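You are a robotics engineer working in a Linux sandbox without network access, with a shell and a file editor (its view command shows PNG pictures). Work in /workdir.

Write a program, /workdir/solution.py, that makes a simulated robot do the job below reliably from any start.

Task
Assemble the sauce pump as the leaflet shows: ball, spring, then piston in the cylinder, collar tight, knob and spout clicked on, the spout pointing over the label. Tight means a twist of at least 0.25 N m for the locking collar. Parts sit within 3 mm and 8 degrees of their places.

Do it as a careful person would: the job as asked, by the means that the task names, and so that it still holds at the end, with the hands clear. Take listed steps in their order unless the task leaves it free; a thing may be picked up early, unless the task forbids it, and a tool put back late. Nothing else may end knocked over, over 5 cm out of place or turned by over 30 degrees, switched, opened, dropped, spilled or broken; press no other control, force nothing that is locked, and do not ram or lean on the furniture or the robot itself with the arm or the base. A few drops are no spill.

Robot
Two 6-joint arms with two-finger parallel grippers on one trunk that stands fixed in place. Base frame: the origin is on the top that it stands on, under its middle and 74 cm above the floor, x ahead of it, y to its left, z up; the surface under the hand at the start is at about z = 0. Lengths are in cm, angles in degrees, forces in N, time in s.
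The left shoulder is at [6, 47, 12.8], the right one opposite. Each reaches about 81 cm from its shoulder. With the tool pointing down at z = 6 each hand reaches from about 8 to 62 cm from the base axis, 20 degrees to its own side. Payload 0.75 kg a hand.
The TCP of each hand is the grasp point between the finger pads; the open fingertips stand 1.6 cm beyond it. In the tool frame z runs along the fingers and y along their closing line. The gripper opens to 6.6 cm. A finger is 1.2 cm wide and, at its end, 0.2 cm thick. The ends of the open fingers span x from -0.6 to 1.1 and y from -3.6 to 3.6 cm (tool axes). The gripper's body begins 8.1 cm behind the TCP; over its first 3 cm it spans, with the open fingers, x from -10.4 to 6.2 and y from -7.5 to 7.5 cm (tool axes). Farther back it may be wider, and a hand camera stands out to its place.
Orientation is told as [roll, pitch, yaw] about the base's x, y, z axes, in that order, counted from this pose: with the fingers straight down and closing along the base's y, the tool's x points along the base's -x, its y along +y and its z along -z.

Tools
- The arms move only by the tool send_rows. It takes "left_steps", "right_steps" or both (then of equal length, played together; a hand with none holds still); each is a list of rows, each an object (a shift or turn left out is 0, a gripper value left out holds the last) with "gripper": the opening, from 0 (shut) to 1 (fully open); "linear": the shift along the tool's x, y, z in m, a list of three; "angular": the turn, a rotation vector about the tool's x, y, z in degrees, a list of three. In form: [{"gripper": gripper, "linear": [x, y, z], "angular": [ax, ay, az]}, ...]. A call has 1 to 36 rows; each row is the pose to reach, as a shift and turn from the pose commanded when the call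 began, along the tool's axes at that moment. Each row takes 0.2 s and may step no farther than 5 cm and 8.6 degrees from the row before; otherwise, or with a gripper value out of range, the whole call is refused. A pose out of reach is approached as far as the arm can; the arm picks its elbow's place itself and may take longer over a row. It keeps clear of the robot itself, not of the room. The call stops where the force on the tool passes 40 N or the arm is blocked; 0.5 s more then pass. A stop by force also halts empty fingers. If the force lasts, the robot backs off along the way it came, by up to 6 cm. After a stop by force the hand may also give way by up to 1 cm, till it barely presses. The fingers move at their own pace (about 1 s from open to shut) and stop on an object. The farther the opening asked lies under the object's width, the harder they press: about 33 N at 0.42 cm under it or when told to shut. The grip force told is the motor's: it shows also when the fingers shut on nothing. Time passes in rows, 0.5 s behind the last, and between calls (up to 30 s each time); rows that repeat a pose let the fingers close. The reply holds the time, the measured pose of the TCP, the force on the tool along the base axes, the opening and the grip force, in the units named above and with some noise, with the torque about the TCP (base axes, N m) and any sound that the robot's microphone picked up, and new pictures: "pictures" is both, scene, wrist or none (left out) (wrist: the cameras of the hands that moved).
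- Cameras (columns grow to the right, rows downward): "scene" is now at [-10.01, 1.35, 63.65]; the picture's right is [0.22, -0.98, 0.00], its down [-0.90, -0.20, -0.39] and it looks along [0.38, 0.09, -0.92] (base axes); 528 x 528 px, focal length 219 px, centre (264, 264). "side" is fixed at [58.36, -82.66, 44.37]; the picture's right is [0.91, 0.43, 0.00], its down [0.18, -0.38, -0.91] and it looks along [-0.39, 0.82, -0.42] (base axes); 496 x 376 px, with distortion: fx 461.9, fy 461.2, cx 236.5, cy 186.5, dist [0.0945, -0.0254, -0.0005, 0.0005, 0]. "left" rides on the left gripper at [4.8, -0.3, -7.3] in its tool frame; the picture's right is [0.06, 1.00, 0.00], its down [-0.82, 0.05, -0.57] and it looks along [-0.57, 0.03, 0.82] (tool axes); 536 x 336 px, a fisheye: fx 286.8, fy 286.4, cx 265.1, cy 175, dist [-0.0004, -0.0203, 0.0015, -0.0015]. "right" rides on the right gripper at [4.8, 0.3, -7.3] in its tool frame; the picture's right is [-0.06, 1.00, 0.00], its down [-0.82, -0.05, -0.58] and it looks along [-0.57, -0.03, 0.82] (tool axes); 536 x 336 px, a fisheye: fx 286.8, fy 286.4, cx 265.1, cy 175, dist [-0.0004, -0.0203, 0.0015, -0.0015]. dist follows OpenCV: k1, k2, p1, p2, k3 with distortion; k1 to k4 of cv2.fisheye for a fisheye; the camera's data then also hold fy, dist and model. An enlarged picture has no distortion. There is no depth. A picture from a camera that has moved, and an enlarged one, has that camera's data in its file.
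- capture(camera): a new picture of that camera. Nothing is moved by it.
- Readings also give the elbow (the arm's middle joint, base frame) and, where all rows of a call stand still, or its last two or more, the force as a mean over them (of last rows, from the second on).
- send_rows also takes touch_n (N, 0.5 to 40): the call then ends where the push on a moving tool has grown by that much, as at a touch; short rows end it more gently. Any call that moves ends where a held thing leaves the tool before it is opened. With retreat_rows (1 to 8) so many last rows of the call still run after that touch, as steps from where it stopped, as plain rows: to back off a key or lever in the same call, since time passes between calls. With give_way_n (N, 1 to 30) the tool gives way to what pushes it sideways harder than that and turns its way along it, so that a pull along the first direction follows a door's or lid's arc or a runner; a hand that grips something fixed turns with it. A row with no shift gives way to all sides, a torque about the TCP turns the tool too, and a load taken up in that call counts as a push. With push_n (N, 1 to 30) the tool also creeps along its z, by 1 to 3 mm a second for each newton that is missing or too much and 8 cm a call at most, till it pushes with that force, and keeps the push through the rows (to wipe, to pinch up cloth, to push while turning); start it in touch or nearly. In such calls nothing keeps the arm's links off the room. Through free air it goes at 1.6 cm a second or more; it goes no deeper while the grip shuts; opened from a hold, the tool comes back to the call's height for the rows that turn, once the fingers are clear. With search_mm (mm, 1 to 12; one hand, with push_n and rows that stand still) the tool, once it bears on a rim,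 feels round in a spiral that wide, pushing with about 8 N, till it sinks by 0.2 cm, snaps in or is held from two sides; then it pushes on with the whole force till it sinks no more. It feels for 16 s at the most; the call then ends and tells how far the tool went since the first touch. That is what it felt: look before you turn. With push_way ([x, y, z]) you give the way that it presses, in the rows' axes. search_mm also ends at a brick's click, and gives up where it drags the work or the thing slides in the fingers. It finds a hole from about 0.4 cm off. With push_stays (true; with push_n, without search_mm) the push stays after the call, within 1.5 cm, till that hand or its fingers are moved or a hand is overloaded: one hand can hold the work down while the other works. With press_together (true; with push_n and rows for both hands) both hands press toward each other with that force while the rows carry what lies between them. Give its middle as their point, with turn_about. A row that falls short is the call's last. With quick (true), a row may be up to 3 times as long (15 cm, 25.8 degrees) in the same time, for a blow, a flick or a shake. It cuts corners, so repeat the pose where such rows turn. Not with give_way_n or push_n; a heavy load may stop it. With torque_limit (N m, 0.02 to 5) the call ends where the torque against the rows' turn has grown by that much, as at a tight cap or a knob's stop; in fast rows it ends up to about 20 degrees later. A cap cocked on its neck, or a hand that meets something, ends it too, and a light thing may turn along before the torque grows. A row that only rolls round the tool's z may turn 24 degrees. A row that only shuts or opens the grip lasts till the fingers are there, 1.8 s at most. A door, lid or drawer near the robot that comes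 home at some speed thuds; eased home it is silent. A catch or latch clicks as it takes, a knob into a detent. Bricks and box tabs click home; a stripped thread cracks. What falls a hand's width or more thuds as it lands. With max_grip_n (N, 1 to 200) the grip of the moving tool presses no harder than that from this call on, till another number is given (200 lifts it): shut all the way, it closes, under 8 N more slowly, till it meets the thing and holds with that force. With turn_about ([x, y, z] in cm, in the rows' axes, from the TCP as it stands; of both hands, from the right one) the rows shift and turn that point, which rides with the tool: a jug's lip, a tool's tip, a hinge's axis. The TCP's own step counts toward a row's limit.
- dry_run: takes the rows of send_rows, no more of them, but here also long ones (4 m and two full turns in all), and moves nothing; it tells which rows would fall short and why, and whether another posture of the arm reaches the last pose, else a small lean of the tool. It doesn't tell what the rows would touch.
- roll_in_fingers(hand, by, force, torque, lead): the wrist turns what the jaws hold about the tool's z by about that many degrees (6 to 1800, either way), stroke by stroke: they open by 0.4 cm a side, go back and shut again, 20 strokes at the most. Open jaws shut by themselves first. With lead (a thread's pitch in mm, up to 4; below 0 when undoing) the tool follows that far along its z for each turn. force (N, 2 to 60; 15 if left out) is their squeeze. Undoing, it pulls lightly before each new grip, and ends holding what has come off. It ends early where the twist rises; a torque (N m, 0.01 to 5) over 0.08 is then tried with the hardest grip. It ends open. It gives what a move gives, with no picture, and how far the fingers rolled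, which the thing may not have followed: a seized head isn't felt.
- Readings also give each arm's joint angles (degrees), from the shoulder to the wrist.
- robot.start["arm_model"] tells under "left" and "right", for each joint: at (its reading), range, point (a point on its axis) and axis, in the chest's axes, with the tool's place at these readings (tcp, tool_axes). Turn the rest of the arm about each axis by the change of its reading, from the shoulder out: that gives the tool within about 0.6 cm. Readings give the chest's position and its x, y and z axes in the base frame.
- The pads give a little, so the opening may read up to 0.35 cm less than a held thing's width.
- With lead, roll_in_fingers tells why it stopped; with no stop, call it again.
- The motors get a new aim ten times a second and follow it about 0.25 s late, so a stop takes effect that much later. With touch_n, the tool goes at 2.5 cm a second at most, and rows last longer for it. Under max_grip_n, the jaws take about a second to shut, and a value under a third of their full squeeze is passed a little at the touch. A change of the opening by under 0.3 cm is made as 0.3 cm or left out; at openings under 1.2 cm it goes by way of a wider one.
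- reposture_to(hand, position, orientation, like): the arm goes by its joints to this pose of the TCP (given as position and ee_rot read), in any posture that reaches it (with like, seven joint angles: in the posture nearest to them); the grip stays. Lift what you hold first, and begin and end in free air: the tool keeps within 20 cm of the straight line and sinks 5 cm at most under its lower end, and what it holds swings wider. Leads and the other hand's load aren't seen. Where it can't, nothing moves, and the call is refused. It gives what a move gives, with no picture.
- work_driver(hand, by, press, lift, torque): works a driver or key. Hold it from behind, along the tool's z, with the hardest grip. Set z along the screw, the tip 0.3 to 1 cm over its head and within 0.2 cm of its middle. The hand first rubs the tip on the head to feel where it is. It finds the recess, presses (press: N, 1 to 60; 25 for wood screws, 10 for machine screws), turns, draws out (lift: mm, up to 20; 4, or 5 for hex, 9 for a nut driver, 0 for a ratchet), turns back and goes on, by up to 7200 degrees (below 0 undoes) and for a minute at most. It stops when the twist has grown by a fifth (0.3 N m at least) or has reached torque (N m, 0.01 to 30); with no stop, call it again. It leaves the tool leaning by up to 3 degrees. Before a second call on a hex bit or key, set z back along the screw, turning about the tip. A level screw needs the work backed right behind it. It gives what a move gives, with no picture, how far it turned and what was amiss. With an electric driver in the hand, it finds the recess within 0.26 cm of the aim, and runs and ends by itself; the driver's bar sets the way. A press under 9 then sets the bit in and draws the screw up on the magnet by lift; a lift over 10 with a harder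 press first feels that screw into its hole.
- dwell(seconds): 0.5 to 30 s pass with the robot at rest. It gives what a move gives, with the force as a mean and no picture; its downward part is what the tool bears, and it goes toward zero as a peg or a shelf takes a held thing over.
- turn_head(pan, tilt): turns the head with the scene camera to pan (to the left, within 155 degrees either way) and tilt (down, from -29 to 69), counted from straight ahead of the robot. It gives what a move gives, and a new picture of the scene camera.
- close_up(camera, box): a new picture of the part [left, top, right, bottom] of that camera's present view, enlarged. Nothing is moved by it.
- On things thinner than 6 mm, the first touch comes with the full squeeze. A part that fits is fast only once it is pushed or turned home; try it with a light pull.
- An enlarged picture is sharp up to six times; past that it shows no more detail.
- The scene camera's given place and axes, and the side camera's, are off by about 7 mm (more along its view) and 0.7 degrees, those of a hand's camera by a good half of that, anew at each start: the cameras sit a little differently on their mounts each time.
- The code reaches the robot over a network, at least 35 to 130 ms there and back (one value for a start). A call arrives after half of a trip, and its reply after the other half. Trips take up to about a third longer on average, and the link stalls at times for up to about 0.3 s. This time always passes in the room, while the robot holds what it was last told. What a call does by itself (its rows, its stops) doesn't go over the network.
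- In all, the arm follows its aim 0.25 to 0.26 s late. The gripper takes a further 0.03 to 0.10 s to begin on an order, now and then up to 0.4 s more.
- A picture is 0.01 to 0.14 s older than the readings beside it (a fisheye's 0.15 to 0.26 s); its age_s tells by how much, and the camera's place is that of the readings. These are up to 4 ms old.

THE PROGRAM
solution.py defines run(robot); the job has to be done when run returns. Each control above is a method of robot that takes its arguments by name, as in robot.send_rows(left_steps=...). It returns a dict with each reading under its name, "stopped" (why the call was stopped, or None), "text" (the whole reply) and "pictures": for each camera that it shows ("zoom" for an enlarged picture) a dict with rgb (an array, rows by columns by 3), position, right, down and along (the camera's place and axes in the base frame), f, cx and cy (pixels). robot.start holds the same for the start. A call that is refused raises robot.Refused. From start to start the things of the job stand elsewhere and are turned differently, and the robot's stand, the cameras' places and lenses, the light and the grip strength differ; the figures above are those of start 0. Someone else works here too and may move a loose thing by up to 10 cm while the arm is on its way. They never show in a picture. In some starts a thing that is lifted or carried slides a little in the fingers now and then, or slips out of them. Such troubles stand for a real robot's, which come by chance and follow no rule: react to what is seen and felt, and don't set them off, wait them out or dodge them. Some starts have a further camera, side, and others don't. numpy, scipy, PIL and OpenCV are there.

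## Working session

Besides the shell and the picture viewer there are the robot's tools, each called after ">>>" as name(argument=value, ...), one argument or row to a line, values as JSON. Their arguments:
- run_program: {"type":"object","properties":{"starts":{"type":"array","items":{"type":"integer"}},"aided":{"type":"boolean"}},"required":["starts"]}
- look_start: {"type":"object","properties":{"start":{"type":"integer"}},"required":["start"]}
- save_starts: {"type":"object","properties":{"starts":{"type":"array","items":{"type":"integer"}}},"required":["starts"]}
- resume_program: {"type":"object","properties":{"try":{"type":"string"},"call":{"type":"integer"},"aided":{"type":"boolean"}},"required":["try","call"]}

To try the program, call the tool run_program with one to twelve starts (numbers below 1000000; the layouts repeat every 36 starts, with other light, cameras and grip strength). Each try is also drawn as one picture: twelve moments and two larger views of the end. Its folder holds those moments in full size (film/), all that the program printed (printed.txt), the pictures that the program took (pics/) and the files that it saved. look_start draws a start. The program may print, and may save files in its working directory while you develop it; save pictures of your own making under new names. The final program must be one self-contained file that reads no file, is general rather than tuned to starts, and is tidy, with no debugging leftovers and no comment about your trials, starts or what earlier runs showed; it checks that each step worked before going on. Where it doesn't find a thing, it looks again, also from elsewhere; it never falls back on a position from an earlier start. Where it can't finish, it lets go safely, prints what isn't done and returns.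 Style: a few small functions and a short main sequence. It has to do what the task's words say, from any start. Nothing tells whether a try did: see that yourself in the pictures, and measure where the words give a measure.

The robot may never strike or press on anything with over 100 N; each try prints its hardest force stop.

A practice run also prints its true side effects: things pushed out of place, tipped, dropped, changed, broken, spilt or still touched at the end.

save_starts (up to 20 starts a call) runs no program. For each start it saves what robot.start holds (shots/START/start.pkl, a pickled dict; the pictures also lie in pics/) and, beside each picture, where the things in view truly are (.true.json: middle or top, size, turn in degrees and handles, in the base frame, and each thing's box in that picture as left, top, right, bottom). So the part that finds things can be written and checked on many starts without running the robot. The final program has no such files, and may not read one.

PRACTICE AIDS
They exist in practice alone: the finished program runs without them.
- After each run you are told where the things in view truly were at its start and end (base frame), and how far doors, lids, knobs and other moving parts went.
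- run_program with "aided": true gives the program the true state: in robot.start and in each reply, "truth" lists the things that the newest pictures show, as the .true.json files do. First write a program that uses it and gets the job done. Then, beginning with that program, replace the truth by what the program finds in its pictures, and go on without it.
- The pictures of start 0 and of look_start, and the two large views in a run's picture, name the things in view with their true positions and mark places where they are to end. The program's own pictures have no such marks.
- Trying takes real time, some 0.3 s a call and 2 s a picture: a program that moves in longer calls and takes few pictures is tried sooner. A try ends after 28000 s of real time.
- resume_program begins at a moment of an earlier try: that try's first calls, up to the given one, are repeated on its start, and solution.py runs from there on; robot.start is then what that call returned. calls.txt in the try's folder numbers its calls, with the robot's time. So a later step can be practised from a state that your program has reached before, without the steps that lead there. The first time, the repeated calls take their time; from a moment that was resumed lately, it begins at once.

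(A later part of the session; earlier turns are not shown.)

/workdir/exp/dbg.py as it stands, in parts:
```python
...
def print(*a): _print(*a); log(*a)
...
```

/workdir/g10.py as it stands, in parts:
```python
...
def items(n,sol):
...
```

```bash
cd /workdir && cat > ends.py <<'EOF'
import numpy as np
# start: stand xy yaw | jar | lid | cylinder | spring | piston | collar | knob | spout   (from the run reports)
D={
212:"22.6 -7.0 17|22.6 -6.9 16|22.5 -7.0 14|22.0 -5.3|22.1 -5.3|22.0 -5.2|22.1 -5.3|22.0 -5.2|24.2 -13.3 14",
213:"36.2 -12.1 66|36.1 -12.0 64|36.0 -12.0 64|34.3 -11.2|34.3 -11.2|34.3 -11.2|34.4 -11.2|34.3 -11.2|41.9 -14.8 65",
214:"23.4 5.0 -88|23.4 5.0 90|23.5 5.0 -90|25.3 5.0|25.4 5.1|25.4 5.1|25.3 5.0|25.3 5.0|17.0 4.9 -89",
215:"37.8 12.2 86|37.7 12.2 84|37.6 12.2 83|35.8 12.4|35.8 12.5|35.7 12.5|35.8 12.4|35.7 12.4|44.1 11.5 85",
216:"37.3 -11.7 -108|37.5 -11.6 71|37.5 -11.6 -109|39.2 -12.2|39.2 -12.2|39.2 -12.1|39.2 -12.2|39.2 -12.1|31.3 -9.6 -106",
217:"28.9 -4.5 -5|28.9 -4.4 173|28.9 -4.4 -9|29.2 -2.6|29.3 -2.5|29.3 -2.6|29.2 -2.6|29.2 -2.6|28.0 -10.8 -7",
218:"26.6 -3.2 -111|26.6 -3.3 -112|26.6 -3.3 -114|28.2 -4.0|28.2 -4.0|28.3 -4.1|28.2 -4.0|28.4 -4.2|20.6 -0.7 -113",
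219:"27.3 -7.3 -79|27.4 -7.2 -80|27.4 -7.2 -81|29.2 -6.9|29.2 -6.8|29.2 -6.9|29.2 -6.9|29.3 -7.0|21.0 -8.2 -79",
220:"15.9 -27.5 20|15.9 -27.4 19|15.8 -27.3 17|15.3 -25.6|15.3 -25.5|15.3 -25.6|15.3 -25.6|15.4 -25.7|17.9 -33.5 19",
221:"22.1 4.5 -167|22.2 4.4 -168|22.2 4.5 -170|22.5 2.7|22.6 2.7|22.5 2.8|22.5 2.7|22.4 2.8|20.9 10.8 -167",
222:"23.2 9.7 -24|23.2 9.8 -26|23.2 9.8 -28|24.0 11.5|24.1 11.6|24.0 11.4|24.1 11.4|24.0 11.3|20.3 4.0 -26",
223:"20.3 -3.0 60|20.2 -3.0 -122|20.2 -2.9 57|18.7 -1.9|18.7 -1.8|18.7 -1.9|18.7 -2.0|18.7 -1.9|25.7 -6.4 58",
224:"18.6 -9.8 -7|18.6 -9.9 -7|18.5 -10.0 -8|18.7 -8.3|18.8 -8.2|18.7 -8.3|18.7 -8.2|18.6 -8.3|17.6 -16.5 -7",
225:"21.9 -1.1 162|21.8 -1.1 161|21.8 -1.1 159|21.2 -2.8|21.2 -2.9|21.2 -2.8|21.2 -2.8|21.2 -2.8|24.0 5.0 161",
226:"17.4 -25.6 -134|17.5 -25.6 44|17.5 -25.6 -137|18.7 -27.0|18.6 -27.0|18.8 -27.0|18.7 -27.0|18.8 -27.0|13.0 -20.9 -135",
227:"29.5 -6.6 -88|29.6 -6.6 -90|29.6 -6.6 -91|31.4 -6.6|31.5 -6.6|31.4 -6.6|31.4 -6.6|31.3 -6.6|23.1 -6.4 -91",
240:"18.8 -2.8 125|18.8 -2.8 123|18.8 -2.8 122|17.4 -3.7|17.4 -3.6|17.4 -3.7|17.3 -3.7|17.3 -3.7|24.3 0.8 124",
241:"22.5 8.2 -125|22.4 8.2 -127|22.4 8.2 -128|23.9 7.1|24.0 7.1|23.9 7.0|23.8 7.1|23.8 7.1|17.3 12.2 -128",
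242:"27.1 12.3 -92|27.1 12.1 -92|27.0 12.0 -92|28.9 11.9|28.8 11.8|28.9 11.9|28.8 11.9|29.0 12.0|20.5 12.3 -94",
243:"20.8 19.1 -95|20.9 19.1 83|20.8 19.1 -98|22.6 18.8|22.6 18.8|22.6 18.9|22.6 18.8|22.6 18.9|14.4 20.0 -97",
244:"34.8 10.6 117|34.8 10.6 116|34.8 10.6 114|33.2 10.0|33.1 10.0|33.1 9.9|33.1 9.9|33.2 9.8|40.7 13.4 116",
245:"23.0 -2.3 91|23.0 -2.4 -90|23.1 -2.4 89|21.2 -2.4|21.2 -2.5|21.3 -2.4|21.3 -2.4|21.3 -2.4|29.6 -2.5 90",
246:"24.5 -2.0 -137|24.4 -2.0 41|24.4 -2.0 -140|25.6 -3.4|25.6 -3.4|25.6 -3.4|25.6 -3.4|25.6 -3.3|20.2 2.9 -139",
247:"22.5 -5.5 112|22.6 -5.5 110|22.6 -5.5 108|20.9 -6.0|21.0 -6.0|20.9 -6.1|20.9 -6.1|20.8 -6.1|28.8 -3.4 110"}
N='stand jar lid cyl spring piston collar knob spout'.split()
def R(a): a=np.radians(a); return np.array([[np.cos(a),-np.sin(a)],[np.sin(a),np.cos(a)]])
w=lambda a,p=360:(a+p/2)%p-p/2
for s,t in D.items():
    v=dict(zip(N,[np.array(x.split(),float) for x in t.split('|')])); S,L=v['stand'],v['lid']
    stem=v['spout'][:2]+R(v['spout'][2])@[0,2.9]; n=np.linalg.norm
    host=dict(jar=n(v['jar'][:2]-S[:2]),lid=n(L[:2]-v['jar'][:2]),cyl=n(v['cyl']-L[:2]-R(L[2])@[0,1.8]),spring=n(v['spring']-v['cyl']),piston=n(v['piston']-v['cyl']),collar=n(v['collar']-L[:2]-R(L[2])@[0,1.8]),knob=n(v['knob']-v['piston']),spout=n(stem-L[:2]-R(L[2])@[0,-3.6]))
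    st=dict(lid=n(L[:2]-S[:2]),**{k:n(v[k]-S[:2]-R(S[2])@[0,1.8]) for k in N[3:8]},stem=n(stem-S[:2]-R(S[2])@[0,-3.6]),spoutmid=n(v['spout'][:2]-S[:2]-R(S[2])@[0,-6.5]))
    print(s,'host max %.2f %-6s'%(max(host.values()),max(host,key=host.get)),'| from stand',' '.join(f'{k}{x:.2f}'+'*'*int(x>0.3) for k,x in st.items()),'| yaw lid %d spout %d'%(w(L[2]-S[2]),w(v['spout'][2]-S[2])))
EOF
python3 ends.py
```

```text
212 host max 0.14 lid    | from stand lid0.10 cyl0.08 spring0.03 piston0.11 collar0.03 knob0.11 stem0.16 spoutmid0.31* | yaw lid -3 spout -3
213 host max 0.14 jar    | from stand lid0.22 cyl0.31* spring0.31* piston0.31* collar0.23 knob0.31* stem0.22 spoutmid0.24 | yaw lid -2 spout -1
214 host max 0.14 spring | from stand lid0.10 cyl0.12 spring0.20 piston0.20 collar0.12 knob0.12 stem0.12 spoutmid0.16 | yaw lid -2 spout -1
215 host max 0.14 piston | from stand lid0.20 cyl0.22 spring0.27 piston0.35* collar0.22 knob0.31* stem0.27 spoutmid0.31* | yaw lid -3 spout -1
216 host max 0.22 jar    | from stand lid0.22 cyl0.20 spring0.20 piston0.24 collar0.20 knob0.24 stem0.28 spoutmid0.20 | yaw lid -1 spout 2
217 host max 0.14 spring | from stand lid0.10 cyl0.18 spring0.32* piston0.27 collar0.18 knob0.18 stem0.29 spoutmid0.38* | yaw lid -4 spout -2
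218 host max 0.14 piston | from stand lid0.10 cyl0.17 spring0.17 piston0.26 collar0.17 knob0.37* stem0.08 spoutmid0.18 | yaw lid -3 spout -2
219 host max 0.14 knob   | from stand lid0.14 cyl0.14 spring0.21 piston0.14 collar0.14 knob0.24 stem0.35* spoutmid0.35* | yaw lid -2 spout 0
220 host max 0.14 lid    | from stand lid0.22 cyl0.21 spring0.31* piston0.21 collar0.21 knob0.16 stem0.22 spoutmid0.25 | yaw lid -3 spout -1
221 host max 0.14 jar    | from stand lid0.10 cyl0.05 spring0.11 piston0.05 collar0.05 knob0.12 stem0.26 spoutmid0.26 | yaw lid -3 spout 0
222 host max 0.14 spring | from stand lid0.10 cyl0.17 spring0.31* piston0.09 collar0.18 knob0.08 stem0.26 spoutmid0.35* | yaw lid -4 spout -2
223 host max 0.10 jar    | from stand lid0.14 cyl0.20 spring0.30* piston0.20 collar0.11 knob0.20 stem0.19 spoutmid0.27 | yaw lid -3 spout -2
224 host max 0.14 spring | from stand lid0.22 cyl0.31* spring0.19 piston0.31* collar0.22 knob0.36* stem0.32* spoutmid0.32* | yaw lid -1 spout 0
225 host max 0.10 spring | from stand lid0.10 cyl0.14 spring0.17 piston0.14 collar0.14 knob0.14 stem0.08 spoutmid0.12 | yaw lid -3 spout -1
226 host max 0.10 jar    | from stand lid0.10 cyl0.15 spring0.18 piston0.18 collar0.15 knob0.18 stem0.28 spoutmid0.33* | yaw lid -3 spout -1
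227 host max 0.10 jar    | from stand lid0.10 cyl0.12 spring0.21 piston0.12 collar0.12 knob0.06 stem0.29 spoutmid0.44* | yaw lid -3 spout -3
240 host max 0.14 cyl    | from stand lid0.00 cyl0.15 spring0.24 piston0.15 collar0.13 knob0.13 stem0.17 spoutmid0.22 | yaw lid -3 spout -1
241 host max 0.14 knob   | from stand lid0.10 cyl0.10 spring0.07 piston0.18 collar0.19 knob0.19 stem0.15 spoutmid0.30 | yaw lid -3 spout -3
242 host max 0.20 jar    | from stand lid0.32* cyl0.34* spring0.45* piston0.34* collar0.35* knob0.26 stem0.35* spoutmid0.25 | yaw lid 0 spout -2
243 host max 0.10 jar    | from stand lid0.00 cyl0.14 spring0.14 piston0.04 collar0.14 knob0.04 stem0.24 spoutmid0.34* | yaw lid -3 spout -2
244 host max 0.14 piston | from stand lid0.00 cyl0.22 spring0.24 piston0.15 collar0.15 knob0.02 stem0.14 spoutmid0.19 | yaw lid -3 spout -1
245 host max 0.11 cyl    | from stand lid0.14 cyl0.07 spring0.17 piston0.12 collar0.12 knob0.12 stem0.28 spoutmid0.33* | yaw lid -2 spout -1
246 host max 0.10 jar    | from stand lid0.10 cyl0.15 spring0.15 piston0.15 collar0.15 knob0.13 stem0.10 spoutmid0.20 | yaw lid -3 spout -2
247 host max 0.10 jar    | from stand lid0.10 cyl0.19 spring0.24 piston0.10 collar0.10 knob0.08 stem0.34* spoutmid0.43* | yaw lid -4 spout -2
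```

```bash
cd /workdir && for s in 226 242 246; do echo $s; ls runs/067_start$s/pics | grep png | sed 's/.png//;s/_zoom/z/' | tr '\n' ' ' | cut -c150-1300; echo; done
```

```text
226
3z 086z 098z 107_right 110_right 125_right 126z 132_right 133z 158z 168_left 170_left 182_left 203_right 206_right 216_right 217z 223_right 224z 238z 243z 245z 256z 257z 264z 265z 301z 306z 309z 319z 320z 327z 328z 335z 339z 341z 354z 355z 361z 362z 380z 384z 386z 398z 399z 403z 404z 424z 433z 436z 453z 454z 460z 461z 493z 494z 495z 496z 497z 498z 499z 500z 504z 505z 511z 512z 543z 544z 545z 546z 547z 548z 549z 550z 553_right 554z 560z 561z 591z 592z 593z 594z 595z 596z 597z 598z 604z 619z 620z 621z 622z 623z 624z 625z 626z 630z 633z 641z 651z 657z 660z 674z 675z 681z 682z 706z 713z 716z 785z 793z 796z 806z 825z 829z 841z 842z 848z 849z 865z 876z 878z 889z 894z 896z 911_right 912z 920z 921z 928z 929z 937z 

242
5_left 078_left 094_left 095z 103_left 104z 134z 139_left 142_left 152_left 153z 159_left 160z 177z 187z 189z 203z 204z 210z 211z 248z 254z 257z 268z 269z 273z 274z 291z 293z 297z 300z 304z 307z 313z 316z 328z 329z 335z 336z 356z 365z 367z 385z 386z 387z 388z 389z 390z 391z 392z 395z 398z 401z 405z 409z 415z 417z 427z 434z 437z 454z 455z 461z 462z 483z 487z 489z 499z 500z 501z 502z 503z 504z 505z 506z 510z 514z 525z 526z 532z 533z 556z 560z 563z 634z 640z 642z 654z 655z 662z 663z 680z 688z 690z 709z 710z 711z 712z 713z 714z 715z 716z 719z 722z 725z 730z 736z 738z 751_right 757z 759z 775_left 776z 782z 783z 789z 790z 800z 

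246
t 078_left 090_left 091z 097_left 098z 124z 129z 132z 155z 156z 157z 158z 159z 160z 161z 162z 169_left 173_left 186_left 187z 195_left 196z 214z 218z 220z 230z 231z 236z 237z 270z 281z 283z 294z 295z 301z 302z 312z 315z 323z 326z 339z 340z 347z 348z 365z 367z 372z 374z 385z 386z 392z 393z 413z 423z 426z 439z 440z 445z 446z 471z 482z 485z 562z 571z 573z 586z 587z 599z 600z 601z 602z 603z 604z 605z 606z 612z 613z 619z 620z 642z 649z 651z 654z 658z 662z 667z 669z 681z 688z 691z 708_left 709z 716z 717z 726z 727z 737z 
```

View /workdir/runs/067_start226/film.png

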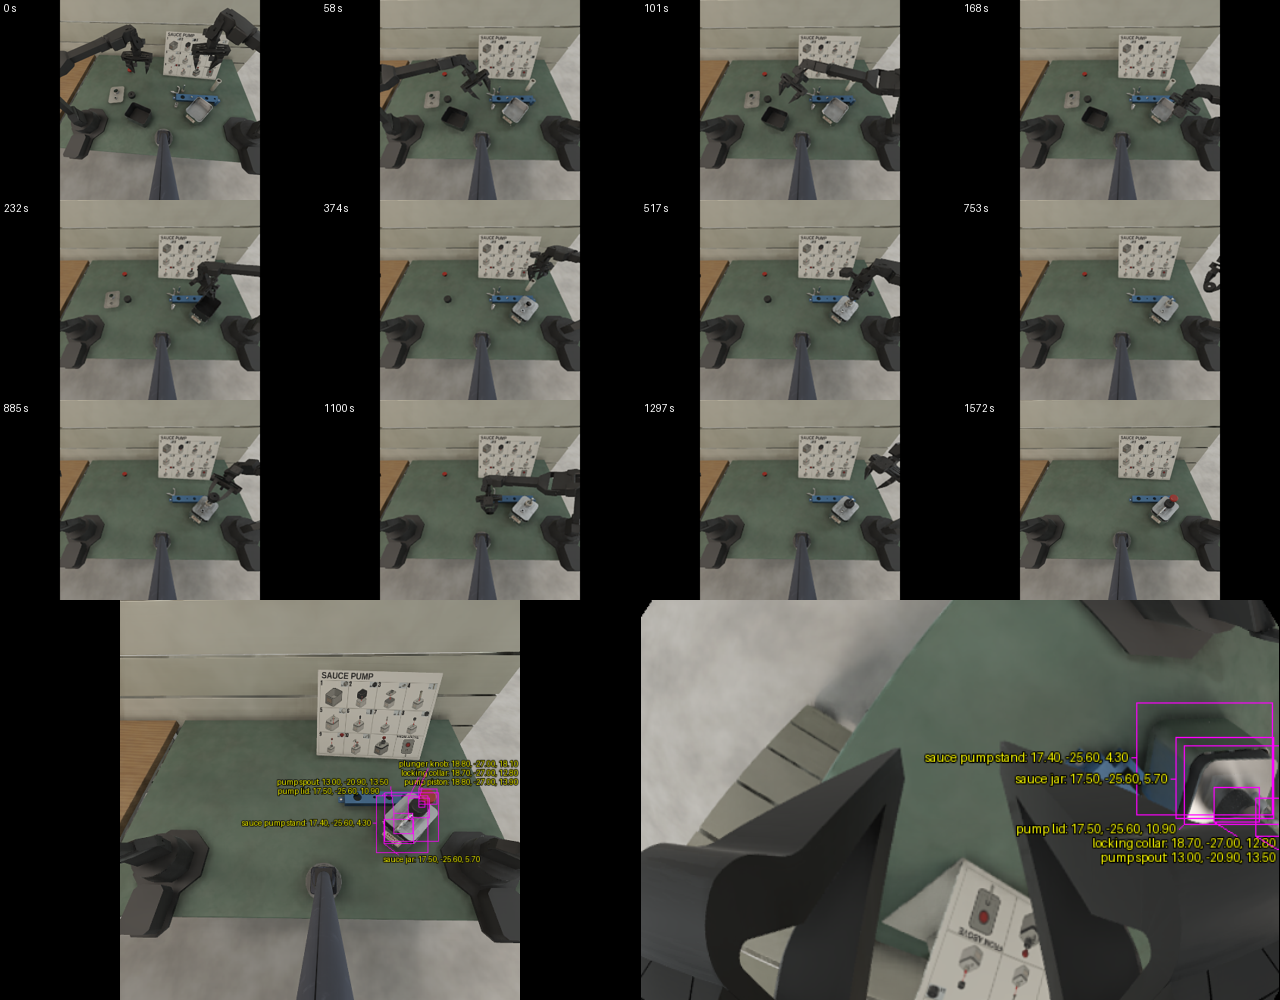

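```bash
cd /workdir && cmp solution.py keep/solution_066.py && echo same && python3 -m py_compile solution.py && wc -l solution.py && grep -nE "open\(|pickle|imwrite|\.save\(|truth" solution.py | head
```

```text
same
2075 solution.py
```

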